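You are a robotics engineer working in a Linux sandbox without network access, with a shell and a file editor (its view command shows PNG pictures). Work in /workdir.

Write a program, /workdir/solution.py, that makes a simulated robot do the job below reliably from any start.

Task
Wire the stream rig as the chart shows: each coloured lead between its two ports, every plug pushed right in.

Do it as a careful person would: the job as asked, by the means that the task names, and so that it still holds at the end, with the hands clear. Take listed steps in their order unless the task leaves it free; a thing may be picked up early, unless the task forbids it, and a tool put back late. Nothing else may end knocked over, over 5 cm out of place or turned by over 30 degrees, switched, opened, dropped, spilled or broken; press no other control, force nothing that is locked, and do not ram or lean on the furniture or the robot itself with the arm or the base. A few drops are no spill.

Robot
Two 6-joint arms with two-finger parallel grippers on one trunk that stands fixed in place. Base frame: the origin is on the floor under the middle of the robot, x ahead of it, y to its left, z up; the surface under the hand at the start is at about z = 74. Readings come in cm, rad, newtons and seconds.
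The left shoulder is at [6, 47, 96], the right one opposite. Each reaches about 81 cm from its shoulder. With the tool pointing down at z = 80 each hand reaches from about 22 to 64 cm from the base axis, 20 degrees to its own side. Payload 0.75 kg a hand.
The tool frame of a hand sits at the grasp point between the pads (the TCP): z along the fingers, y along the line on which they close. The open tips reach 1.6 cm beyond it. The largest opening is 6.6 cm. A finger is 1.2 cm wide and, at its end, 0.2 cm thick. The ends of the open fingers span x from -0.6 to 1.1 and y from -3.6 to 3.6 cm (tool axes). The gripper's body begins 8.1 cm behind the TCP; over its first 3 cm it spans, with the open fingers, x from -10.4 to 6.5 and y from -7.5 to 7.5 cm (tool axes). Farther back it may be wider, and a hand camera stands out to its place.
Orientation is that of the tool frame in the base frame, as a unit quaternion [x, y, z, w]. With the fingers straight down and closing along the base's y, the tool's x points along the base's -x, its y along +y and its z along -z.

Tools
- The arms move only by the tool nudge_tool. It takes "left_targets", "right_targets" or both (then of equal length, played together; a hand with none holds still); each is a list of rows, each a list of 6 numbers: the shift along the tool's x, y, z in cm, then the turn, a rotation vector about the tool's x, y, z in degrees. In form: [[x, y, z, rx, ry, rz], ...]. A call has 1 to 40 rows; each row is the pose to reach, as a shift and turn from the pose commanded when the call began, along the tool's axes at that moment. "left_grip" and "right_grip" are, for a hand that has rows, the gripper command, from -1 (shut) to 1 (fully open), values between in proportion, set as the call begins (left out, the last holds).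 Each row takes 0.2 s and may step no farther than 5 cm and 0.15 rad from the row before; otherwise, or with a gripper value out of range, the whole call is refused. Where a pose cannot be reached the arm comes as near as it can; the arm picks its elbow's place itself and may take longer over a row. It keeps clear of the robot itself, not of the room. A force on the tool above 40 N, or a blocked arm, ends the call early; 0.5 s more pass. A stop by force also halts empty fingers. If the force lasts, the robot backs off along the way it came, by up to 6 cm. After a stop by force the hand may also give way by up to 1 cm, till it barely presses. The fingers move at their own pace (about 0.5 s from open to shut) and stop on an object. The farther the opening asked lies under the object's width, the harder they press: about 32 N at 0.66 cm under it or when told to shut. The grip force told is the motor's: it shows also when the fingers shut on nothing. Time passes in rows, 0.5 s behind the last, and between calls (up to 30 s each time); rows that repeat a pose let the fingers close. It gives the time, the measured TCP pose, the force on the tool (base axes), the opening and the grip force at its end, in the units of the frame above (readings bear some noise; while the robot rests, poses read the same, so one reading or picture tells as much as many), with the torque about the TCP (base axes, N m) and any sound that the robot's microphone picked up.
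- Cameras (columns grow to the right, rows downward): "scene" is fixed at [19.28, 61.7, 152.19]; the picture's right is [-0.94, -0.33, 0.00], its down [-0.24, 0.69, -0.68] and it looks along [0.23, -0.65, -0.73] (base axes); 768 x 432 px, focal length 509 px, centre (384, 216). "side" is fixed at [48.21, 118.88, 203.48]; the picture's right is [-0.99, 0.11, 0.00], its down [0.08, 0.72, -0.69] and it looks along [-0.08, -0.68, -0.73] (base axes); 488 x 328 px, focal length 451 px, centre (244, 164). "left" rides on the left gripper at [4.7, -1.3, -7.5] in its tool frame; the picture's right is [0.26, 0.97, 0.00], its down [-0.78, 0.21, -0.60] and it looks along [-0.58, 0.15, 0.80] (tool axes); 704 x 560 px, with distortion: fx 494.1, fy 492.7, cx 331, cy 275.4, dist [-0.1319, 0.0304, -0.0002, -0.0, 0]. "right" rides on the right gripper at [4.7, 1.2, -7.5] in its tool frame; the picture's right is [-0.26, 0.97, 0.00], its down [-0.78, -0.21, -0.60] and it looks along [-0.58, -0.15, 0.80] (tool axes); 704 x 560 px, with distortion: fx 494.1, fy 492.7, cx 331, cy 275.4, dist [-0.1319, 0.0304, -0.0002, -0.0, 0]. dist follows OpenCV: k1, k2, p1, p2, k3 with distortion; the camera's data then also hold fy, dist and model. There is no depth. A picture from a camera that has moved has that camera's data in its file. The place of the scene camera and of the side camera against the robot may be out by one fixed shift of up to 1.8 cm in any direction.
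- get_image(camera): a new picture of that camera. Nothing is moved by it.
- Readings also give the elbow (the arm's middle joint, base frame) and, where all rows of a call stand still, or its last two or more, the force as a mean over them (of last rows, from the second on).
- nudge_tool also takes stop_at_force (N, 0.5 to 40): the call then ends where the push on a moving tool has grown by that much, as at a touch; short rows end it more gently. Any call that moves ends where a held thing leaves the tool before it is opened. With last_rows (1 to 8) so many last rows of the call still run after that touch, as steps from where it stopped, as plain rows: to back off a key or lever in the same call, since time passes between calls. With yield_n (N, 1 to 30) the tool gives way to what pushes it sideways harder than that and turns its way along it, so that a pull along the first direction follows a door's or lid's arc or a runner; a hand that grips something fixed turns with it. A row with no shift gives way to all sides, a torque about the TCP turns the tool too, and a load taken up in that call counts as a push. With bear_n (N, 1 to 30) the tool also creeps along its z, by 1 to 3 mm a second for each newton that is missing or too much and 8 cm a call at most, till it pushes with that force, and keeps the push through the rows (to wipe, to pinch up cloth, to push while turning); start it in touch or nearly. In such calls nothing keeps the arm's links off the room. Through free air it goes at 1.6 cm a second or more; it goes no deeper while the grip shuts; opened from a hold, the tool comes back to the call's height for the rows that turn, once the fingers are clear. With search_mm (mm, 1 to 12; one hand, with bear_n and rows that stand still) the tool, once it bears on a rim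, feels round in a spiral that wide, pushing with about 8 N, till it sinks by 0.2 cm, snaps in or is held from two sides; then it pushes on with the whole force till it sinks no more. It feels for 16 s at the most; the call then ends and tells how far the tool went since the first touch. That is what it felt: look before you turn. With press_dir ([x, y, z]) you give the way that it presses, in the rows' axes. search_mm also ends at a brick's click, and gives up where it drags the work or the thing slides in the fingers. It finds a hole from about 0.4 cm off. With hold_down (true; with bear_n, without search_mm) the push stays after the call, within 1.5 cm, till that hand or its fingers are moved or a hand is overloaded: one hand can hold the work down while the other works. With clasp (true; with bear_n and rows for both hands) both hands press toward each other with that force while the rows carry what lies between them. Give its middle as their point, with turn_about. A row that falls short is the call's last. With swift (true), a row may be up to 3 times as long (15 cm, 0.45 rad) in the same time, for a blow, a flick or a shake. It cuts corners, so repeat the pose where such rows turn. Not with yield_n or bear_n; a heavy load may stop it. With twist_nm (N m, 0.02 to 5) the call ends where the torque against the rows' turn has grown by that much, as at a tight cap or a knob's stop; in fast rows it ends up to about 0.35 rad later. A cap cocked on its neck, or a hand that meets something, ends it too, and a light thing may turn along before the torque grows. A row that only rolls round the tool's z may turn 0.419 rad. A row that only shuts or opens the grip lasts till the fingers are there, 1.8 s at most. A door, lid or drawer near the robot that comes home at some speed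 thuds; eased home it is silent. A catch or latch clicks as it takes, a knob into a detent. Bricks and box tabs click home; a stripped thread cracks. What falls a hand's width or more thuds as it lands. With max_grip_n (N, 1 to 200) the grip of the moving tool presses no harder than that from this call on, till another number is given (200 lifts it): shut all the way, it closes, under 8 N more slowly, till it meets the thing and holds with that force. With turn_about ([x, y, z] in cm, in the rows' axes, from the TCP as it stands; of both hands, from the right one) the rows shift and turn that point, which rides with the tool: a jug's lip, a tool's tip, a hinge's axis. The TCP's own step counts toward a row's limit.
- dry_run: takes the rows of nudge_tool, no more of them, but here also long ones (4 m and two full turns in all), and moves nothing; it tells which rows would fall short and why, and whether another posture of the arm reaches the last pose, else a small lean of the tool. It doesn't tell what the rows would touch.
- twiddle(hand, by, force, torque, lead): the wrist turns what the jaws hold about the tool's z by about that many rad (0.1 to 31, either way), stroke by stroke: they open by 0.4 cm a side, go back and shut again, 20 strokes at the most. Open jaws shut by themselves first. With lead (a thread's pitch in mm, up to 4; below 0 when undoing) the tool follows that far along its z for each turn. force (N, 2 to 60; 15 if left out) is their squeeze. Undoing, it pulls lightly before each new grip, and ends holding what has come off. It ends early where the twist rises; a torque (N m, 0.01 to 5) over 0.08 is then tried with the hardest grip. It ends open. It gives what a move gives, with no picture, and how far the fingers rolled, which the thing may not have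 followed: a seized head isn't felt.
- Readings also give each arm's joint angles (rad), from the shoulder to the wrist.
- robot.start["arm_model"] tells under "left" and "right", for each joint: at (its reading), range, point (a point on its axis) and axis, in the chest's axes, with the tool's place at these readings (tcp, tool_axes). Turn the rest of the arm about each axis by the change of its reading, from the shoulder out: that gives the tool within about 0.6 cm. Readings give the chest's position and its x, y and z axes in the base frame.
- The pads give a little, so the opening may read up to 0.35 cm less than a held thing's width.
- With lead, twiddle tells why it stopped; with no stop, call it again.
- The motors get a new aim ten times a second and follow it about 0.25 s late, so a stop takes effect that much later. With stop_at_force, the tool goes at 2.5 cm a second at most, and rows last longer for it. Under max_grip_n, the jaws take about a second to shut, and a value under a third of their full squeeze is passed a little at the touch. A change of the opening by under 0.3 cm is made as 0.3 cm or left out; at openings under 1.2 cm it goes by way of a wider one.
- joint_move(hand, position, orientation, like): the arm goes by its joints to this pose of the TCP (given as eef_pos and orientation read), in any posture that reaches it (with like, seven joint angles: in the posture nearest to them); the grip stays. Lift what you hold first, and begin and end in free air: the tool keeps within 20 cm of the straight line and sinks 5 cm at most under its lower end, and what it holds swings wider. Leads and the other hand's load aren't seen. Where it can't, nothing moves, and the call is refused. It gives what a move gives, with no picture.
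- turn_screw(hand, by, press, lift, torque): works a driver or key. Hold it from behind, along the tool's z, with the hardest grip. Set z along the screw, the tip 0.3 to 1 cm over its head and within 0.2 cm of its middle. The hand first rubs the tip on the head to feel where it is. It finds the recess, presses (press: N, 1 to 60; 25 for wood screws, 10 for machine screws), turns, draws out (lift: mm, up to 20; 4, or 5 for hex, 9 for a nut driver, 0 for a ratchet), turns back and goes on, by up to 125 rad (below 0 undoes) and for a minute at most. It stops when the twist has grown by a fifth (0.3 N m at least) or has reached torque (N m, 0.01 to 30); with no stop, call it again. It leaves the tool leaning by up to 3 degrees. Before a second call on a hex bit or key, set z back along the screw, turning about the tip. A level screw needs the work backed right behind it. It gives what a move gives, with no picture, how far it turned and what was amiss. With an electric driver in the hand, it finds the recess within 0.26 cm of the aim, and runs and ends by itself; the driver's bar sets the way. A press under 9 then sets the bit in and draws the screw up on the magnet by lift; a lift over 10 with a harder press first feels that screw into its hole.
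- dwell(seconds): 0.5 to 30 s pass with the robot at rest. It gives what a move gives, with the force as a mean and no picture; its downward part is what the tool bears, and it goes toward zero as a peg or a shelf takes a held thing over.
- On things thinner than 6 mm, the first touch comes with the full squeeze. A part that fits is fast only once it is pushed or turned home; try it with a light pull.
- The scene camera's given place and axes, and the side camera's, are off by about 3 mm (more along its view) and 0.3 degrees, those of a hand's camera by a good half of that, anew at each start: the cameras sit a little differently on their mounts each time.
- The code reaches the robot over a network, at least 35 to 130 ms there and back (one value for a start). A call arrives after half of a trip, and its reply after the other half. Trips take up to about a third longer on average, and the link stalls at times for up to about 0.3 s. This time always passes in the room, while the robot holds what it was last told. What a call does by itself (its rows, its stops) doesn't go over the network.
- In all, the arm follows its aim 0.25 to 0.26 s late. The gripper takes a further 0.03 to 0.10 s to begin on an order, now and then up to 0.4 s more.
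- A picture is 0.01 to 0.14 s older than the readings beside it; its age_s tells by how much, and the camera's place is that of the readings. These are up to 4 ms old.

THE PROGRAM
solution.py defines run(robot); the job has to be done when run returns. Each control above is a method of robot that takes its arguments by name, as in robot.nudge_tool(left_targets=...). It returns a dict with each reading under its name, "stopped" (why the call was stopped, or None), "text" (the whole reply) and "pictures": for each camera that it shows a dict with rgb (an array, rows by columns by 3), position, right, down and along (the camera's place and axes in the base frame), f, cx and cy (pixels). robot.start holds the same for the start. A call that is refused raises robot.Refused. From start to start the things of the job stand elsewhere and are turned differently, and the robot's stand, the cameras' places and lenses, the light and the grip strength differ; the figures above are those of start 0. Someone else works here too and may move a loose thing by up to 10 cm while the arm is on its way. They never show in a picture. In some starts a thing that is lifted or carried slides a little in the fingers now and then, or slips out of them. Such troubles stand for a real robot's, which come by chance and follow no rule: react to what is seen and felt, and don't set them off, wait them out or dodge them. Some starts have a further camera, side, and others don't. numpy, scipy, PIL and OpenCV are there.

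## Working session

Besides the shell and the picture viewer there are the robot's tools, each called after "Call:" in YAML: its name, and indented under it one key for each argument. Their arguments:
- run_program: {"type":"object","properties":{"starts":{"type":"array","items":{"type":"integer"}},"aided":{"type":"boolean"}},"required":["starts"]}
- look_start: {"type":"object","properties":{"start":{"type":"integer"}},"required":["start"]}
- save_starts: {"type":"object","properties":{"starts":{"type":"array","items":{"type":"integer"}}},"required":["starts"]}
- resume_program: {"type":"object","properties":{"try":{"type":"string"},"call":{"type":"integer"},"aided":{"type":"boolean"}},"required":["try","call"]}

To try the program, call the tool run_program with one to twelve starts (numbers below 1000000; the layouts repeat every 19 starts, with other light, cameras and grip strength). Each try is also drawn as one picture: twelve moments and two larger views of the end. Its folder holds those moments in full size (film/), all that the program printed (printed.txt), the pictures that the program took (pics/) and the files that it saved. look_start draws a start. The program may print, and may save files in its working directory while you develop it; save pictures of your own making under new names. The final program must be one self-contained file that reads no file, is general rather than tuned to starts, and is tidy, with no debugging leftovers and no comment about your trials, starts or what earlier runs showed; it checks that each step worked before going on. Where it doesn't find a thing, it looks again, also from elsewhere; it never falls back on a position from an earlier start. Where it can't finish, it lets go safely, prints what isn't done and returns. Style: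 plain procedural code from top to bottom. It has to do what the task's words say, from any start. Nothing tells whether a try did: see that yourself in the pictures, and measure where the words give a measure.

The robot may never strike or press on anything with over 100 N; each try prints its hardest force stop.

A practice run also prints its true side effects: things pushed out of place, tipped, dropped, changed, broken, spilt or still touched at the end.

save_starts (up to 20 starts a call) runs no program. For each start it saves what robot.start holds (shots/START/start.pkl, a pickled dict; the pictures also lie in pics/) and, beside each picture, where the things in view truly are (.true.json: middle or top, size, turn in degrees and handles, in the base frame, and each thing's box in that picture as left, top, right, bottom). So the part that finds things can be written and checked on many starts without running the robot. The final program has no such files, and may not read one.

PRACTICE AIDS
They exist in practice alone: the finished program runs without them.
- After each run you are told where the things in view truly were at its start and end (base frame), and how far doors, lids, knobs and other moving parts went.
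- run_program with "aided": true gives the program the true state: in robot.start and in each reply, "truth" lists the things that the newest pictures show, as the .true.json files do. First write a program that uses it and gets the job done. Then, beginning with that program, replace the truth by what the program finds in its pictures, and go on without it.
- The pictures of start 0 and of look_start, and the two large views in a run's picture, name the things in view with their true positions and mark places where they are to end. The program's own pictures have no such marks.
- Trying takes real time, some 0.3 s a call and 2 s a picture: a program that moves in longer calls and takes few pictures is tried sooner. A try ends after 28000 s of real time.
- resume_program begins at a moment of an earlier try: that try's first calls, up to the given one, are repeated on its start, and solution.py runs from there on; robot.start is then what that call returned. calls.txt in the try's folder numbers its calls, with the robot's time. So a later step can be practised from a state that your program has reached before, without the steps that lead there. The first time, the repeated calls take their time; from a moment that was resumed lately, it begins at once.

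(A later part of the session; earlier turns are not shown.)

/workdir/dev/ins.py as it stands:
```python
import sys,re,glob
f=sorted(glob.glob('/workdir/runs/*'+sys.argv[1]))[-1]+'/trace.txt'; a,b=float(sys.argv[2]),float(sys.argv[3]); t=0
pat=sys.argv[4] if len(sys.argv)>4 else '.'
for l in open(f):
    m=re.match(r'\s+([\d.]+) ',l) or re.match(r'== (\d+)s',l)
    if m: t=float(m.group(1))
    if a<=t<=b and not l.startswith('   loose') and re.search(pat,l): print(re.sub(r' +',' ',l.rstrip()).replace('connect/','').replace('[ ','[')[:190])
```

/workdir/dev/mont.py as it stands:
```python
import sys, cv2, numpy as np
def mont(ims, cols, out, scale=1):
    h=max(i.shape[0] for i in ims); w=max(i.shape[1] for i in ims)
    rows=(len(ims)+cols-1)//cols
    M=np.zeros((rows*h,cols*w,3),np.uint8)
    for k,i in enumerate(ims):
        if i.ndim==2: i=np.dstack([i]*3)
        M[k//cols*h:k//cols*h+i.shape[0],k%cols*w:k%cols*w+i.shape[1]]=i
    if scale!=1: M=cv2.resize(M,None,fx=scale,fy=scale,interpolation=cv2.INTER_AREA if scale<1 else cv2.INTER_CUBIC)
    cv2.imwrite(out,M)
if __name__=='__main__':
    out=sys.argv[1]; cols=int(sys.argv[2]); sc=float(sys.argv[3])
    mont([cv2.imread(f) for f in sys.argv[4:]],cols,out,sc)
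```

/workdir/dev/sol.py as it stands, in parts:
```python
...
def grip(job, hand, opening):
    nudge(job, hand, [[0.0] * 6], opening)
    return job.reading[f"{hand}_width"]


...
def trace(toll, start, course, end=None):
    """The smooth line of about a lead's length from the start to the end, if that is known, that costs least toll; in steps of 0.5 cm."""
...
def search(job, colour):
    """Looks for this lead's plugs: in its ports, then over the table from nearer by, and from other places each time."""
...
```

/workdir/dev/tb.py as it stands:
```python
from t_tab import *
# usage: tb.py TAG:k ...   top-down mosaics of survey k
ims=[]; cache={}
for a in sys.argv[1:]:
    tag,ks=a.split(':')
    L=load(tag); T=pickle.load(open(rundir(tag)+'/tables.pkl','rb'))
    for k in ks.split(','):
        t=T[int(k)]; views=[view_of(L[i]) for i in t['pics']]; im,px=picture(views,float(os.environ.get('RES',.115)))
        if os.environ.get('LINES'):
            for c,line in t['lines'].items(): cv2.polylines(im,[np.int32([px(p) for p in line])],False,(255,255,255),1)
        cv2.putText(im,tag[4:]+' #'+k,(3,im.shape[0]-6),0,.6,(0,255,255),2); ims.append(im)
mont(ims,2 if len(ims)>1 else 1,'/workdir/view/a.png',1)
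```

```bash
cd /workdir/dev && python3 ins.py 036_start67 628 740 "" | cut -c1-200 | head -70
```

```text
== 628s Yr(-8.3,1.4,12;0.97)
 634.1 r travel/swing/go [-14.52 -0.17 6.85] [12. -1. 44.] F [-3. -5. 2.] w 6.55
 pic 70 r move_plug/find_again/look marks 16 True [0.08 0.02 0.02]
 again Yr(-7.8,1.6,9;0.69) z 0.82 [9. 0. 9.]
 take right 45 [0.7 0.7] 0.2
 635.7 r take_hold/settle/go [-8.35 1.53 4.4 ] [9. 0. 45.] F [-4. -7. 1.] w 2.95
 636.5 r take_hold/settle/go [-8.87 1.78 4.09] [9. -0. 45.] F [0. 0. 1.] w 2.95
 637.2 r take_hold/settle/go [-8.89 1.26 3.65] [9. -0. 45.] F [5. 9. -5.] w 2.95
 638.0 r take_hold/settle/go [-8.57 1.47 3.99] [9. 0. 45.] F [1. -0. -4.] w 2.95
 639.1 r take_hold/settle/go [-8.64 1.62 2.3 ] [9. 0. 45.] F [-3. -6. 3.] w 2.95
 639.9 r take_hold/settle/go [-8.65 1.58 2.11] [9. 0. 45.] F [-4. -4. 4.] w 2.95
 640.8 r move_plug/take_hold/grip [-8.67 1.44 1.97] [9. -0. 44.] F [-4. -6. 3.] w 1.3
 642.6 r handle/move_plug/go [-8.66 1.31 10.75] [9. -0. 44.] F [4. 7. -4.] w 1.3 | tip [-5.36 -2.19 5.53] [8.7 0.7 -0.5]
 643.5 r move_plug/swing/go [-7.68 4.65 11.24] [1. 0. 45.] F [-4. -9. 1.] w 1.3 | tip [-4.33 0.71 6.07] [0.8 -0.2 0.3]
 644.9 r plug_in/line_up/go [-6.25 4.14 5.44] [-1. 0. 45.] F [-5. -8. 3.] w 1.3 | tip [-2.9 0.1 0.25] [-0.7 0.2 0.1]
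 646.0 r line_up/creep/press [-5.26 4.29 5.33] [0. -0. 45.] F [-4. -7. 2.] w 1.3 | tip [-1.92 0.3 0.13] [0.3 0.3 -0.1]
 647.0 r line_up/creep/press [-4.68 4.19 5.23] [-0. -0. 45.] F [-6. -10. 2.] w 1.3 | tip [-1.33 0.18 0.05] [-0.2 0.1 -0. ]
 pic 71 r line_up/see_held/look marks 4 True [0.08 -0.01 0. ]
 held at [-2.45 4.12 4.08] ypr [-0.1 -0.5 -0. ] match 1.00 seen 0.41 shift [-0.02 -0.05 -0.01] [0. -0.5 0.1]
 648.2 r line_up/creep/press [-4.1 3.83 5.23] [-0. 0. 45.] F [-6. -9. 3.] w 1.3 | tip [-0.78 -0.23 0.05] [-0.2 -0.4 0.2]
 649.2 r line_up/creep/press [-3.79 3.94 5.2 ] [0. -1. 44.] F [-5. -8. 2.] w 1.3 | tip [-0.48 -0.12 -0.01] [0.1 0.2 -0.5]
 650.4 r line_up/creep/press [-3. 3.99 5.31] [0. -1. 44.] F [-6. -11. 2.] w 1.3 | tip [0.31 -0.06 0.08] [0.3 0.3 -0.4]
 652.1 r plug_in/shove/press [-2.89 4.22 5.18] [0. -1. 44.] F [-14. -11. 4.] w 1.3 | tip [0.43 0.17 -0.02] [0.4 0. -0.4]
 654.1 r plug_in/shove/press [-2.84 4.3 5.19] [0. -0. 44.] F [-14. -7. 4.] w 1.3 | tip [0.46 0.25 -0.04] [0.2 0.3 -0.3]
 656.0 r plug_in/shove/press [-2.83 4.28 5.18] [0. -0. 44.] F [-21. -9. 5.] w 1.3 | tip [0.48 0.24 -0.05] [0.4 0.3 -0.3]
 658.0 r plug_in/shove/press [-2.81 4.3 5.17] [0. -0. 44.] F [-25. -5. 6.] w 1.3 | tip [0.51 0.24 -0.04] [0.1 0.1 -0.3]
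 659.2 r plug_in/shove/press [-2.93 4.42 4.9 ] [0. -0. 44.] F [4. 8. -2.] w 1.3 stopped in row 4 (right hand): the arm was blocked; the commanded pose is now th | tip [0.38 0.36 -0.32] [0. 0
 665.7 r plug_in/shove/press [-2.98 3.78 4.07] [1. -1. 44.] F [4. 8. -1.] w 1.3 stopped in row 30 (right hand): the arm was blocked; the commanded pose is now t | tip [0.34 -0.26 -1.14] [0.8
 shove 6 LAN False
 pic 72 r plug_in/see_held/look marks 0 False [0. 0. 0.]
 held at [-0.92 3.76 2.9 ] ypr [0.6 -0.3 -1.5] match 1.00 seen 0.42 shift [-0.02 0.04 0.01] [-0. -0.4 -0. ]
 666.6 r move_plug/plug_in/go [-2.99 3.77 4.07] [1. -1. 44.] F [3. 6. -1.] w 1.3 | tip [0.31 -0.24 -1.12] [0.8 -0.3 -1.4]
 667.6 r move_plug/plug_in/go [-4.49 3.67 3.73] [1. -2. 44.] F [7. 12. -6.] w 1.3 | tip [-1.2 -0.33 -1.47] [0.9 -0.1 -1.8]
 668.6 r plug_in/line_up/go [-6.48 4.32 5.5 ] [0. -0. 44.] F [6. 10. -4.] w 1.3 | tip [-3.2 0.31 0.28] [0.2 0. 0.1]
 670.3 r line_up/creep/press [-5.18 4. 5.91] [-0. 0. 44.] F [-6. -9. 3.] w 1.3 | tip [-1.88 -0.04 0.72] [-0.4 -0.3 0.2]
 671.5 r line_up/creep/press [-4.52 4.05 5.2 ] [0. -0. 44.] F [-6. -10. 3.] w 1.3 | tip [-1.24 0.04 -0.03] [0.2 0.3 -0.3]
 pic 73 r line_up/see_held/look marks 4 True [0.06 -0.02 -0.01]
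 held at [-2.31 4.03 3.97] ypr [0.1 0.1 -0.5] match 1.00 seen 0.41 shift [0.06 -0. -0.02] [-0. -0.2 -0. ]
 672.7 r line_up/creep/press [-4.26 4.05 5.33] [0. -0. 44.] F [-5. -9. 2.] w 1.3 | tip [-0.91 0.03 0.09] [0.1 -0.1 -0.1]
 673.6 r line_up/creep/press [-3.66 4.28 5.63] [-0. 0. 44.] F [-6. -11. 3.] w 1.3 | tip [-0.31 0.26 0.4 ] [-0. -0.1 0.4]
 674.6 r line_up/creep/press [-2.96 4.15 5.53] [-0. 0. 44.] F [-6. -10. 3.] w 1.3 | tip [0.39 0.13 0.29] [-0. 0.1 0.4]
 676.3 r plug_in/shove/press [-2.95 4.56 5.43] [0. 0. 44.] F [-14. -13. 4.] w 1.3 | tip [0.39 0.55 0.18] [0.3 0.2 0.3]
 678.3 r plug_in/shove/press [-2.91 4.63 5.41] [0. 0. 43.] F [-12. -2. 3.] w 1.3 | tip [0.42 0.64 0.15] [0.3 0.4 0.5]
 680.2 r plug_in/shove/press [-2.88 4.65 5.38] [0. 0. 44.] F [-16. 2. 4.] w 1.3 | tip [0.46 0.65 0.13] [0.4 0.1 0.3]
 682.4 r plug_in/shove/press [-2.88 4.64 5.32] [1. 0. 44.] F [-21. -4. 2.] w 1.3 | tip [0.46 0.65 0.09] [0.6 -0. 0.3]
 683.5 r plug_in/shove/press [-2.95 4.72 5.15] [1. -0. 44.] F [4. 8. -1.] w 1.3 stopped in row 3 (right hand): the arm was blocked; the commanded pose is now th | tip [0.4 0.73 -0.08] [0.7 -
 689.9 r plug_in/shove/press [-2.94 4.1 4.35] [1. -1. 43.] F [5. 8. -2.] w 1.3 stopped in row 30 (right hand): the arm was blocked; the commanded pose is now t | tip [0.4 0.13 -0.91] [1.3 0.
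 shove 6 LAN False
 pic 74 r plug_in/see_held/look marks 0 False [0. 0. 0.]
 held at [-0.88 4.12 3.11] ypr [1.2 0. -1.1] match 0.97 seen 0.44 shift [-0.06 -0.01 0.01] [-0. -0.4 0. ]
 690.8 r move_plug/plug_in/go [-2.94 4.1 4.35] [1. -1. 43.] F [3. 4. -0.] w 1.3 | tip [0.34 0.12 -0.89] [1.3 -0.1 -1. ]
 691.8 r move_plug/plug_in/go [-4.56 3.99 3.93] [1. -2. 43.] F [7. 12. -6.] w 1.3 | tip [-1.28 -0. -1.31] [1.3 0. -1.6]
 692.7 r plug_in/line_up/go [-6.38 4.38 5.69] [0. -0. 43.] F [7. 12. -6.] w 1.3 | tip [-3.11 0.36 0.43] [0.3 0.2 0.1]
 694.7 r line_up/creep/press [-5. 3.95 5.86] [-1. 0. 44.] F [-6. -9. 3.] w 1.3 | tip [-1.72 -0.1 0.63] [-0.5 -0.3 0.4]
 695.8 r line_up/creep/press [-4.46 4.13 5.35] [0. -0. 44.] F [-7. -9. 3.] w 1.3 | tip [-1.17 0.11 0.12] [0.4 -0.2 -0.2]
 pic 75 r line_up/see_held/look marks 4 True [0.06 -0.04 0.01]
 held at [-2.28 4.11 4.15] ypr [0.2 -0.7 -0.4] match 0.97 seen 0.44 shift [0.04 -0. -0. ] [-0. -0.5 -0. ]
 697.2 r line_up/creep/press [-4.15 4.33 5.52] [0. -0. 43.] F [-4. -6. 2.] w 1.3 | tip [-0.83 0.32 0.29] [0.5 -0.5 0.1]
 698.2 r line_up/creep/press [-3.68 4.11 5.54] [-0. 0. 43.] F [-7. -10. 2.] w 1.3 | tip [-0.38 0.07 0.27] [-0.1 0.2 0.2]
 699.2 r line_up/creep/press [-3.06 4.02 5.55] [-0. -0. 43.] F [-7. -9. 2.] w 1.3 | tip [0.24 -0.02 0.28] [-0. 0.1 0.1]
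 700.9 r plug_in/shove/press [-2.79 4.19 5.34] [0. -0. 42.] F [-12. -13. 2.] w 1.3 | tip [0.51 0.17 0.06] [0.4 0.4 -0.1]
 701.7 r plug_in/shove/press [-2.78 4.24 5.34] [0. -0. 42.] F [-14. -13. 3.] w 1.3 | tip [0.51 0.22 0.05] [0.4 0.6 -0.1]
 703.6 r plug_in/shove/press [-2.75 4.3 5.32] [0. -0. 42.] F [-19. -12. 3.] w 1.3 | tip [0.54 0.27 0.03] [0.2 0.4 -0. ]
 705.6 r plug_in/shove/press [-2.71 4.3 5.31] [-0. 0. 43.] F [-17. -0. 3.] w 1.3 | tip [0.59 0.27 0.03] [0. 0.3 0.2]
 707.5 r plug_in/shove/press [-2.7 4.25 5.3 ] [0. -0. 43.] F [-21. -4. 4.] w 1.3 | tip [0.6 0.22 0.02] [0.2 0.3 -0.2]
 708.9 r plug_in/shove/press [-2.81 4.31 5.04] [0. -0. 42.] F [5. 8. -2.] w 1.3 stopped in row 5 (right hand): the arm was blocked; the commanded pose is now th | tip [0.49 0.3 -0.24] [0.5 0
 715.2 r plug_in/shove/press [-2.91 3.84 4.42] [1. -2. 43.] F [4. 8. -2.] w 1.3 stopped in row 29 (right hand): the arm was blocked; the commanded pose is now t | tip [0.39 -0.16 -0.86] [1.1
 shove 6 LAN False
 pic 76 r plug_in/see_held/look marks 2 False [0. 0. 0.]
 held at [-0.88 3.84 3.15] ypr [1.1 0.9 -1.6] match 0.97 seen 0.44 shift [-0.05 0.01 0. ] [0. 0.5 -0. ]
```

```bash
cd /workdir/dev && grep -h "take_hold/grip" -B9 ../runs/036_start67/trace.txt | grep "again Y\|again B\|take_hold/grip" | awk '/again/{a=$0;next} a{print a, "  w", $(NF); a=""}' | cut -c1-120; python3 rl.py 036_start67 3 0.6 - 44 70 71 72 50 322
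```

```text
   again Yl(-14.5,3.9,54;0.64) z 0.74 [54.  0. -3.]   w 1.3
   again Bl(-11.2,33.7,-27;0.98) z 0.69 [-27.  -0.   1.]   w 1.4
   again Br(-9.2,24.3,-47;0.99) z 0.7 [-47.  -0.   1.]   w 1.4
   again Yl(-8.4,10.6,14;0.53) z 0.75 [14.  1. -4.]   w 1.84
   again Yl(-8.6,10.7,12;0.54) z 0.75 [12.  1. -4.]   w 1.91
   again Yr(-7.8,1.6,9;0.69) z 0.82 [9. 0. 9.]   w 1.3
   again Yr(-8.7,3.4,-3;0.87) z 0.59 [-3. -0.  2.]   w 1.3
   again Yl(-13.7,9.8,67E;0.81) z 0.77 [67. -1. 93.]   w 1.3
   again Yl(-20.5,11.4,15;0.81) z 0.62 [15. -2. -1.]   w 1.3
   again Yl(-6.1,11.1,6;0.90) z 0.63 [ 6. -2.  3.]   w 1.3
   again Yl(-8.8,10.1,3;0.92) z 0.64 [ 3. -2.  2.]   w 1.3
   again Yl(-14.9,11.7,30;0.89) z 0.64 [30. -2.  2.]   w 1.3
   again Yl(-9.7,11.4,14;0.92) z 0.65 [14. -2.  2.]   w 1.3
   again Yl(-8.9,10.3,4;0.93) z 0.65 [ 4. -3.  1.]   w 1.3
   again Yr(-13.0,9.8,-2;0.96) z 0.65 [-2. -2. -0.]   w 1.3
   again Yr(-9.8,4.3,-6;0.94) z 0.61 [-6.  1.  0.]   w 1.3
   again Yr(-8.7,3.6,0;0.98) z 0.58 [ 0. -2.  0.]   w 1.3
   again Yr(-8.6,4.2,0;0.98) z 0.59 [ 0. -1.  0.]   w 1.3
   again Yr(-8.6,4.5,-0;0.97) z 0.58 [-0. -1.  0.]   w 1.3
   again Yr(-17.5,11.0,80;0.84) z 0.68 [80. -3.  0.]   w 1.3
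   again Yr(-8.6,3.8,-15;0.85) z 0.64 [-15.   5.   0.]   w 1.37
   again Yl(-14.6,16.7,82;0.77) z 0.73 [82. -1.  0.]   w 1.37
```

View /workdir/view/a.png

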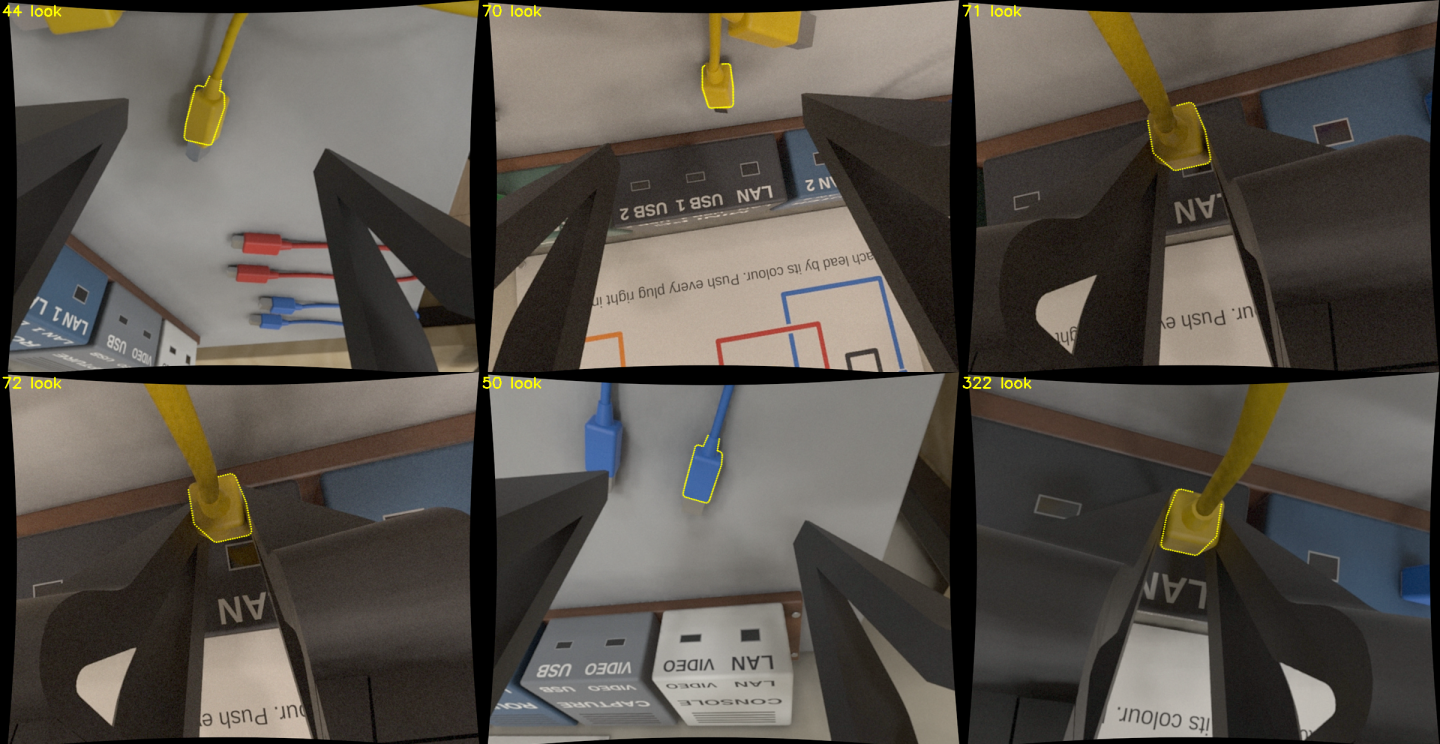

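```bash
cd /workdir/dev && cat > t_w.py <<'E'
import glob,re,collections
kind={'B':'LAN','Y':'LAN','R':'USB','P':'USB','K':'VID','G':'JACK','O':'JACK'}
for d in sorted(glob.glob('/workdir/runs/02[3-9]_start*')+glob.glob('/workdir/runs/03[0-26]_start*')):
    try: L=open(d+'/trace.txt').read().split('\n')
    except: continue
    w=collections.defaultdict(list); c=None
    for l in L:
        m=re.match(r'\s+again (\w)',l)
        if m: c=m[1]
        m=re.search(r' ([lr]) move_plug/take_hold/grip.* w ([\d.]+)',l)
        if m and c and float(m[2])<2.15: w[kind[c],m[1]].append(float(m[2]))
    print(d.split('/')[-1],' '.join(f"{k[0][0]}{k[1]}:"+','.join(str(int(round(x*100))) for x in sorted(set(v))) for k,v in sorted(w.items())))
E
python3 t_w.py; grep -c "did not go into" ../runs/0{2[3-9],3[0-26]}_start*/trace.txt | grep -v ":0"
```

```text
023_start1 
023_start13 Jr:134
023_start14 Jr:134 Ll:140
023_start16 Jr:134
024_start1 Jr:135 Ll:141 Lr:138 Ul:159 Ur:159 Vl:198,201
024_start13 Jr:134,136 Ll:139,210 Lr:139 Ul:157,160 Ur:157,160 Vl:199
024_start14 Jr:134,137 Ll:137,140 Ul:157 Ur:157,160 Vl:199
024_start16 Jr:134,137 Ll:140,210 Ul:160,162 Ur:160,162 Vl:199
025_start1 
026_start1 
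027_start19 Jr:137 Ll:140 Ur:160
027_start20 Jr:133,136 Ll:138 Lr:138 Ul:159 Ur:159 Vl:198,200
027_start21 Jr:136 Ll:140 Lr:0,140 Ul:160 Ur:160 Vl:199
027_start22 Jr:134,136 Ll:0,138,139 Ul:158 Ur:158,160 Vl:197,199,201
027_start23 Jr:136 Ll:140 Ul:158,161 Ur:158 Vl:201
027_start24 Jr:136 Ll:140 Ul:121,160 Ur:160,164 Vl:199
027_start31 Jr:133,136 Ll:140 Ul:158 Ur:158 Vl:198,201
027_start32 Jr:136 Ll:139 Lr:139 Ul:159 Ur:159 Vl:200
028_start19 Ll:140 Ul:160 Vl:199
028_start21 Ur:160
028_start24 Ll:140
028_start31 Ll:140 Vl:201
029_start25 Jr:134 Ll:138,139,210 Ul:158,160,161 Ur:158 Vl:198,203
029_start26 Jr:134 Ll:127,130,139 Ur:158
029_start27 Jr:135 Ll:139 Ul:158 Ur:158 Vl:198
029_start28 Jr:134,136 Ll:139 Lr:139 Ul:160 Ur:160 Vl:199
029_start29 Jr:133,135 Ll:139 Ul:97,99,157,158 Ur:0,99,101,158 Vl:198,200,202 Vr:198,200,202,205
029_start30 Jr:135 Ll:138,140 Ul:160 Ur:157,160 Vl:198
029_start34 Jr:134 Ll:138,141,208 Lr:138 Ul:160 Ur:157,160 Vl:198,202
029_start36 Jr:135 Ll:139,140 Ul:159,161 Ur:159 Vl:199,200
029_start38 Jr:133,136 Ll:140 Ul:157 Ur:157 Vl:199
029_start40 Jr:134 Ll:138,141 Lr:138,141 Ul:160 Ur:160 Vl:198
029_start43 Jr:134,136 Ll:138,139,141 Ul:157,158 Ur:158 Vl:198
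029_start50 Jr:134,135,136 Ll:139,140,210 Ul:159 Ur:159 Vl:199,200,202
030_start25 Lr:140 Ul:158 Vl:200,202
030_start27 Lr:139 Ul:158 Vl:201,205
030_start28 Lr:139 Ul:160 Vr:199,201
030_start30 Lr:140 Ul:157 Vl:198,200
031_start27 Lr:139 Ul:158 Vl:198
031_start28 Lr:139 Ul:160 Vr:199
031_start30 Lr:138,140 Ul:157 Vl:198,200
032_start35 Jr:133,136 Ll:140 Ul:158 Ur:158 Vl:198,201
032_start37 Jr:137 Ll:141 Ul:160 Ur:160 Vl:0,201
032_start45 Jr:133 Ll:137,141 Ul:160 Ur:160 Vl:198
032_start47 Jr:135,137 Ll:141 Lr:141 Ul:161 Ur:160,161 Vl:199
032_start48 Jr:134,136 Ll:138,139 Ul:158,160 Ur:158,160 Vl:197,201
032_start53 Jr:136 Ll:136,140 Lr:140 Ul:160 Ur:160 Vl:108,112,192,200
032_start55 Jr:135,137 Ll:139 Ul:158,160 Ur:158,160 Vl:198
032_start62 Jr:133,136 Ll:140 Ul:160 Ur:160 Vl:199
036_start57 Jr:133,136 Ll:136,140 Ul:157,161 Ur:157,161 Vl:199
036_start59 Jr:133 Ll:137,140 Lr:140 Ul:158 Ur:158,162 Vl:198
036_start61 Jr:135 Ll:140 Ul:160 Ur:160 Vl:200,202
036_start64 Jr:134 Ll:139 Ul:158 Ur:158 Vl:198
036_start67 Jr:133,137 Ll:130,137,140,184,191 Lr:130 Ul:158 Ur:158 Vl:198
036_start68 Jr:133,135,136 Ll:138,140 Ul:157 Ur:157,159 Vl:198
036_start69 Jr:135 Ll:138 Ul:159 Ur:159 Vl:198
036_start72 Jr:133 Ll:137,140 Lr:137,140 Ul:158 Ur:158 Vl:202
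../runs/027_start20/trace.txt:1
../runs/027_start32/trace.txt:1
../runs/029_start26/trace.txt:25
../runs/029_start29/trace.txt:1
../runs/029_start40/trace.txt:1
../runs/036_start67/trace.txt:8
../runs/036_start68/trace.txt:1
../runs/036_start72/trace.txt:1
```

```bash
cd /workdir/dev && python3 - <<'E'
import glob,re
n=m=0
for d in sorted(glob.glob('/workdir/runs/02[79]_start*')+glob.glob('/workdir/runs/03[26]_start*')):
    blocked=False
    for l in open(d+'/trace.txt'):
        if 'shove/press' in l and 'stopped' in l: blocked=l
        mm=re.match(r'\s+shove (\d+) (\w+) (\w+)',l)
        if mm:
            if blocked and not ('start26' in d or 'start67' in d): print(d.split('/')[-1],mm[0],blocked.split()[0],blocked[blocked.index('stopped'):][:60], 'snap' in blocked)
            blocked=False
E
python3 ins.py 036_start68 139 215 "take|held|shove|line_up|AMISS" | cut -c1-175 | head -40; RES=.14 LINES=1 python3 tb.py 036_start68:15,16,17 036_start67:9,10 036_start57:6
```

```text
027_start20    shove 6 LAN False 463.1 stopped in row 4 (right hand): the arm was blocked; the comm False
027_start20    shove 6 LAN False 480.1 stopped in row 29 (right hand): the arm was blocked; the com False
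027_start20    shove 4 LAN False 814.4 stopped in row 5 (left hand): the arm was blocked; the comma False
027_start21    shove 4 LAN False 209.8 stopped in row 6 (left hand): the arm was blocked; the comma False
027_start32    shove 13 JACK False 259.1 stopped in row 2 (right hand): the force on the tool passed  False
029_start40    shove 5 LAN False 499.4 stopped in row 1 (left hand): the arm was blocked; the comma False
029_start40    shove 11 JACK False 698.8 stopped in row 3 (right hand): the force on the tool passed  False
032_start35    shove 10 JACK False 658.9 stopped in row 5 (right hand): the force on the tool passed  False
032_start45    shove 6 LAN False 466.3 stopped in row 4 (left hand): the arm was blocked; the comma False
032_start53    shove 5 LAN True 1536.2 stopped in row 7 (right hand): the arm was blocked; the comm True
032_start62    shove 10 JACK False 875.4 stopped in row 5 (right hand): the force on the tool passed  False
036_start68    shove 12 JACK False 169.0 stopped in row 3 (right hand): the force on the tool passed  False
036_start72    shove 5 LAN True 1090.7 stopped in row 6 (right hand): the arm was blocked; the comm True
 take right 0 [0.7 0.7] 0.2
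 147.1 r take_hold/settle/go [-10.69 -27.99 3.82] [3. -0. -0.] F [-6. -2. 2.] w 2.9
 148.1 r take_hold/settle/go [-10.59 -27.8 1.81] [4. -0. -0.] F [-5. -3. 2.] w 2.9
 149.0 r move_plug/take_hold/grip [-10.46 -27.75 1.78] [4. 0. 0.] F [-3. -1. 2.] w 1.35
 153.0 r plug_in/line_up/go [-7.43 -26.12 5.54] [0. 0. 0.] F [-5. -2. 3.] w 1.35 | tip [-3.04 0.39 0.47] [0.1 0. 0.1]
 154.4 r line_up/creep/press [-6.34 -26.3 5.11] [-0. 0. 0.] F [-7. -2. 2.] w 1.35 | tip [-1.95 0.18 0.02] [-0.3 0.2 0. ]
 155.3 r line_up/creep/press [-5.81 -26.49 5.12] [0. 0. 0.] F [-6. -3. 2.] w 1.35 | tip [-1.42 0.01 0.04] [0. 0.1 0.1]
 pic 19 r line_up/see_held/look marks 2 False [0. 0. 0.]
 held at [-4.22 -26.42 4.25] ypr [-0.2 -1.2 0.2] match 1.00 seen 0.53 shift [0.15 0.15 0.16] [-0.2 -1.3 0. ]
 156.5 r line_up/creep/press [-5.29 -26.57 4.92] [-0. -0. -1.] F [-8. -2. 1.] w 1.35 | tip [-0.77 0.06 -0.02] [-0.2 -0.2 -0. ]
 157.5 r line_up/creep/press [-4.97 -26.63 5.01] [-0. -0. -1.] F [-7. -2. 1.] w 1.35 | tip [-0.45 -0. 0.06] [-0.3 -0.1 -0.1]
 158.4 r line_up/creep/press [-4.31 -26.49 4.96] [-0. -0. -1.] F [-8. -2. 1.] w 1.35 | tip [0.21 0.13 0.01] [-0.3 -0.1 -0.1]
 159.6 r plug_in/shove/press [-3.54 -26.59 4.92] [0. -0. -1.] F [-9. -2. 0.] w 1.35 | tip [0.98 0.06 -0.04] [0. 0.1 -0. ]
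 160.8 r plug_in/shove/press [-2.93 -26.54 4.94] [0. -0. -1.] F [-12. -4. 1.] w 1.35 | tip [1.58 0.1 -0.05] [-0. 0.4 -0.1]
 161.7 r plug_in/shove/press [-2.63 -26.53 4.95] [0. -0. -2.] F [-16. -4. 3.] w 1.35 | tip [1.88 0.11 -0.06] [-0.1 0.7 -0.2]
 162.5 r plug_in/shove/press [-2.58 -26.51 4.94] [0. -1. -2.] F [-21. -6. 6.] w 1.35 | tip [1.92 0.13 -0.12] [0. 1.3 -0.5]
 163.6 r plug_in/shove/press [-2.52 -26.46 4.91] [0. -0. -2.] F [-26. -6. 8.] w 1.35 | tip [1.98 0.17 -0.15] [-0.1 1.3 -0.4]
 164.8 r plug_in/shove/press [-2.42 -26.43 4.88] [0. -0. -2.] F [-30. -5. 6.] w 1.35 | tip [2.08 0.21 -0.17] [-0.1 1.2 -0.3]
 165.9 r plug_in/shove/press [-1.63 -26.48 4.97] [0. -0. -1.] F [-25. -3. 1.] w 1.36 | tip [2.89 0.17 0.04] [0. -0.3 -0.1]
 166.7 r plug_in/shove/press [-1.6 -26.47 4.97] [0. -0. -1.] F [-29. -3. 2.] w 1.36 | tip [2.92 0.16 0.04] [-0.2 -0.3 -0.2]
 167.8 r plug_in/shove/press [-1.59 -26.45 4.97] [-0. -0. -1.] F [-35. -4. 3.] w 1.35 | tip [2.93 0.18 0.01] [-0.2 0. -0.2]
 169.0 r plug_in/shove/press [-1.64 -26.51 5. ] [0. -0. -1.] F [-2. 0. 6.] w 1.35 stopped in row 3 (right hand): the force on the tool passed its limit at 40 N (t | tip [2.88 
 shove 12 JACK False
 pic 20 r plug_in/see_held/look marks 4 True [-0.09 -0.08 -0.05]
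 held at [-0.26 -26.5 4. ] ypr [0.4 1.9 -0.2] match 1.00 seen 0.55 shift [-0.12 0. -0.05] [0.6 1.8 0.1]
 pic 21 r plug_in/see_held/look marks 4 True [-0.04 -0.03 -0.01]
 held at [-0.27 -26.49 4. ] ypr [0.6 2. -0.1] match 1.00 seen 0.55 shift [-0. 0.01 -0. ] [0.2 0.1 0. ]
 171.3 r plug_in/shove/press [-1.69 -26.54 4.89] [-0. -1. -0.] F [-3. 0. 7.] w 1.35 | tip [2.72 0.11 -0.16] [0.2 1.1 -0.4]
 172.5 r plug_in/shove/press [-1.68 -26.52 4.88] [-0. -0. 0.] F [-10. 0. 7.] w 1.35 | tip [2.74 0.13 -0.14] [0.3 0.7 -0.3]
 173.6 r plug_in/shove/press [-1.64 -26.5 4.86] [-0. -0. 0.] F [-14. -1. 8.] w 1.35 | tip [2.78 0.15 -0.14] [0.2 0.5 -0.2]
 174.8 r plug_in/shove/press [-1.62 -26.47 4.86] [-0. -0. 0.] F [-24. -2. 4.] w 1.35 | tip [2.8 0.21 -0.15] [0.5 0.5 -0.3]
 176.0 r plug_in/shove/press [-1.59 -26.46 4.84] [0. -1. 0.] F [-26. -1. 6.] w 1.35 | tip [2.83 0.22 -0.15] [0.6 0.4 -0.4]
 177.1 r plug_in/shove/press [-1.57 -26.45 4.82] [0. -0. 1.] F [-28. -1. 8.] w 1.35 | tip [2.85 0.23 -0.17] [0.6 0.3 -0.3]
 shove 12 JACK False
 pic 22 r plug_in/see_held/look marks 4 True [-0.1 -0.11 0.05]
 held at [-0.18 -26.46 3.95] ypr [0.5 -0.2 -0.2] match 1.00 seen 0.55 shift [-0. -0.01 -0.01] [-0.1 -0.4 0. ]
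!! AMISS the green plug did not go into PREAMP OUT
 198.7 r take_cable/settle/go [-20.53 -11.94 2.19] [-87. 0. -0.] F [2. 3. 3.] w 2.42
 199.4 r carry/take_cable/go [-20.41 -11.96 1.64] [-87. -0. 0.] F [-5. -6. 4.] w 2.4
 201.6 r carry/take_cable [-20.37 -11.94 1.64] [-87. -0. 0.] F [-7. -6. 5.] w 2.38
```

View /workdir/view/a.png

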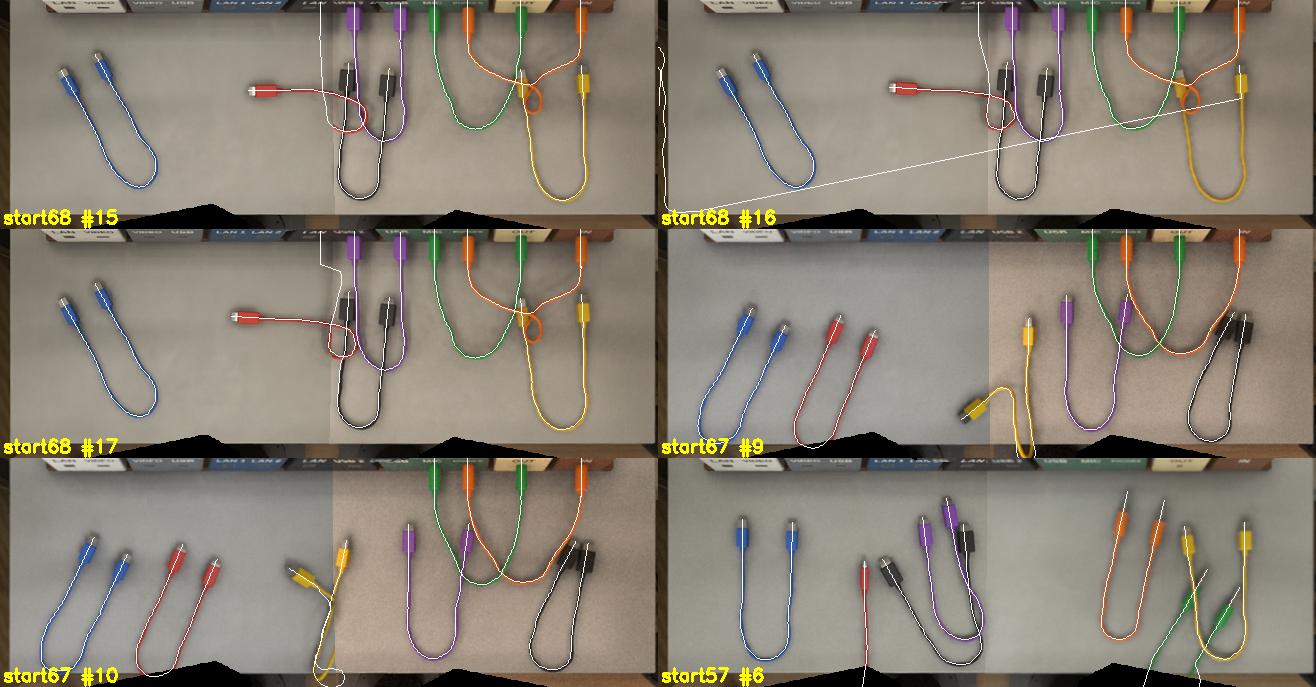

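```bash
cd /workdir/dev && python3 ins.py 036_start67 255 376 "==|plan|moves|pinch|AMISS|take_cable" | cut -c1-150 | head -70; RES=.14 LINES=1 python3 tb.py 036_start67:6,7,8,9
```

```text
 plan #6 | un P<K
 moves 12.3 Kl>-33 Pl>-15 Yl>6 Yl Yr Rl Rr Bl Br Kl>-4 Kl>31 Kr Kl Pl Pr
== 255s carry black -28,8>-33
 pinch right [-27.09 4.91 1.6 ] [-25.96 -33.09 2.6 ]
 262.6 r take_cable/settle/go [-27.06 4.66 2.21] [-29. -1. 0.] F [0. -1. 3.] w 2.41
 263.4 r carry/take_cable/go [-27.17 4.93 1.8 ] [-29. 0. -0.] F [1. 2. 3.] w 2.41
 265.5 r carry/take_cable [-27.21 4.93 1.67] [-29. 0. -0.] F [0. 2. 6.] w 2.41
 266.5 r carry/take_cable/grip [-27.25 4.89 1.69] [-29. 0. -0.] F [1. 2. 5.] w 0.29
 268.0 r take_cable/swing/go [-25.01 4.85 8.18] [-29. -0. -0.] F [1. 1. -5.] w 0.29
 269.7 r take_cable/swing/go [-20.56 5.3 16.68] [-29. 5. 10.] F [1. 2. -4.] w 0.29
 271.4 r take_cable/swing/go [-15.74 5.44 28.17] [-27. 11. 20.] F [-5. -12. -4.] w 0.29
 276.0 r take_cable/swing/go [-13.69 -33.03 27.74] [-29. 13. 19.] F [6. 2. 1.] w 0.29
 277.6 r take_cable/swing/go [-6.74 -33.15 23.39] [-30. 12. 19.] F [-6. -1. -1.] w 0.29
 278.9 r take_cable/swing/go [-11.93 -33.02 19.72] [-30. 6. 11.] F [7. 2. -1.] w 0.29
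 280.9 r take_cable/swing/go [-21.15 -33.14 10.46] [-32. -0. -0.] F [0. -0. 3.] w 0.29
 282.4 r take_cable/swing/go [-25.95 -33.08 2.72] [-31. 0. -0.] F [1. 0. 2.] w 0.29
 283.4 r take_cable/let_go/grip [-26.01 -33.11 2.65] [-31. 0. -0.] F [-0. -0. 2.] w 1.8
 284.5 r take_cable/let_go/go [-26.34 -33. 5.76] [-31. 0. 0.] F [3. 1. -4.] w 1.8
 plan #7 | un
 moves 12.0 Pl>-15 Yl>4 Yl Yr Rl Rr Kl>-4 Bl Br Kl>31 Kr Kl Pl Pr
== 288s carry purple -19,13>-15
 pinch right [-19.06 11.61 1.77] [-25.86 -15.47 2.77]
 299.3 r take_cable/settle/go [-19.17 11.7 2.4 ] [92. -0. 30.] F [1. 1. 2.] w 2.38
 300.1 r carry/take_cable/go [-19.11 11.66 1.97] [92. 0. 30.] F [-7. -9. 6.] w 2.41
 302.2 r carry/take_cable [-19.06 11.71 1.98] [92. -0. 30.] F [-4. -8. 4.] w 2.41
 303.0 r carry/take_cable/grip [-19.2 11.76 1.97] [92. 0. 30.] F [-2. -1. -0.] w 1.58 stopped in row 1 (right hand): the force on the tool passed its 
!! AMISS the purple cable was not pinched properly
 303.7 r take_cable/let_go/grip [-19.15 11.8 2. ] [92. 0. 30.] F [2. 4. 0.] w 2.77
 304.9 r take_cable/let_go/go [-19.76 11.57 4.46] [92. 0. 29.] F [6. 8. -4.] w 2.77
 plan #8 | un
 moves 10.3 Pl>-15 Yl>7 Yr Yl Rl Rr Kl>-4 Bl Br Kl>31 Kr Kl Pl Pr
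== 312s carry purple -19,13>-15
 pinch right [-19.17 11.51 1.56] [-25.91 -15.41 2.56]
 320.0 r take_cable/settle/go [-19.27 11.64 2.11] [-93. -0. -25.] F [1. 0. 2.] w 2.45
 320.8 r carry/take_cable/go [-19.07 11.5 1.77] [-93. 0. -25.] F [1. 2. 2.] w 2.45
 322.9 r carry/take_cable [-19.05 11.43 1.68] [-94. 0. -25.] F [-1. 0. 4.] w 2.45
 323.9 r carry/take_cable/grip [-19.43 11.53 1.65] [-93. -0. -25.] F [-2. -1. 4.] w 0.29
 325.5 r take_cable/swing/go [-16.92 10.58 8.41] [-94. -0. -25.] F [1. 0. -4.] w 0.29
 327.0 r take_cable/swing/go [-13.44 9.55 16.73] [-94. 12. -26.] F [4. 5. -3.] w 0.25
 328.6 r take_cable/swing/go [-13.77 8.16 25.94] [-93. 23. -26.] F [6. 11. 0.] w 0.25
 331.7 r take_cable/swing/go [-13.19 -15.45 26.59] [-77. 23. -20.] F [6. 5. -0.] w 0.25
 333.1 r take_cable/swing/go [-8.22 -15.41 21.78] [-76. 21. -20.] F [-6. -2. -1.] w 0.25
 334.4 r take_cable/swing/go [-13.36 -15.23 18.08] [-77. 12. -22.] F [6. 4. -1.] w 0.25
 336.2 r take_cable/swing/go [-20.83 -15.57 10.58] [-77. 0. -25.] F [1. -0. 3.] w 0.29
 337.8 r take_cable/swing/go [-25.87 -15.4 2.56] [-77. -0. -25.] F [1. 1. 2.] w 0.29
 338.7 r take_cable/let_go/grip [-25.91 -15.43 2.47] [-77. -0. -24.] F [1. 1. 2.] w 1.76
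 339.9 r take_cable/let_go/go [-26.42 -15.32 5.68] [-77. -0. -25.] F [4. 4. -5.] w 1.76
 plan #9 | un G<P
 moves 10.3 Yl>7 Yr Yl Rl Rr Bl Br Kl>-4 Kl>31 Pl Pr Kr Kl
== 343s carry yellow -30,-6>8
 pinch right [-27.55 -6.48 1.6 ] [-25.96 1.88 2.6 ]
 351.8 r take_cable/settle/go [-27.59 -6.1 2.19] [13. 0. 0.] F [1. 1. 3.] w 2.38
 352.6 r take_cable/settle/go [-27.46 -6.45 2.12] [13. 0. -0.] F [0. 1. 2.] w 2.38
 353.3 r carry/take_cable/go [-27.66 -6.6 1.74] [13. -0. -0.] F [1. 2. 3.] w 2.38
 355.5 r carry/take_cable [-27.68 -6.63 1.7 ] [13. -0. -0.] F [0. -0. 4.] w 2.38
 356.4 r carry/take_cable/grip [-27.65 -6.66 1.67] [13. -1. 0.] F [1. 0. 2.] w 0.25
 358.0 r take_cable/swing/go [-25.47 -6.14 8.65] [13. 0. -0.] F [-0. -0. -5.] w 0.25
 359.5 r take_cable/swing/go [-20.36 -5.06 16.67] [13. -3. 11.] F [0. 1. -4.] w 0.25
 361.5 r take_cable/swing/go [-15.37 -4. 28.54] [12. -5. 23.] F [-1. -1. -3.] w 0.25
 363.3 r take_cable/swing/go [-13.59 2.02 28.08] [-27. 10. 20.] F [-6. -10. -5.] w 0.25
 364.9 r take_cable/swing/go [-6.4 1.77 24.22] [-27. 11. 20.] F [-8. -11. -4.] w 0.25
 366.2 r take_cable/swing/go [-12.5 2.07 19.77] [-28. 5. 11.] F [9. 13. 2.] w 0.25
 368.4 r take_cable/swing/go [-20.75 1.89 11.09] [-28. 0. -0.] F [5. 9. -1.] w 0.25
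 370.2 r take_cable/swing/go [-25.93 1.97 2.74] [-29. 0. -0.] F [0. 2. 1.] w 0.25
 370.9 r take_cable/let_go/grip [-25.92 1.99 2.64] [-29. 0. -0.] F [1. 2. 3.] w 1.84
 372.1 r take_cable/let_go/go [-26.47 1.9 5.37] [-29. -0. -0.] F [4. 9. -3.] w 1.84
 plan #10 | un G<P
 moves 8.3 Yl Yr Rl Rr Bl Br Kl>-4 Kl>31 Pl Pr Kr Kl
== 376s Yl(-14.8,3.6,57;0.96)
```

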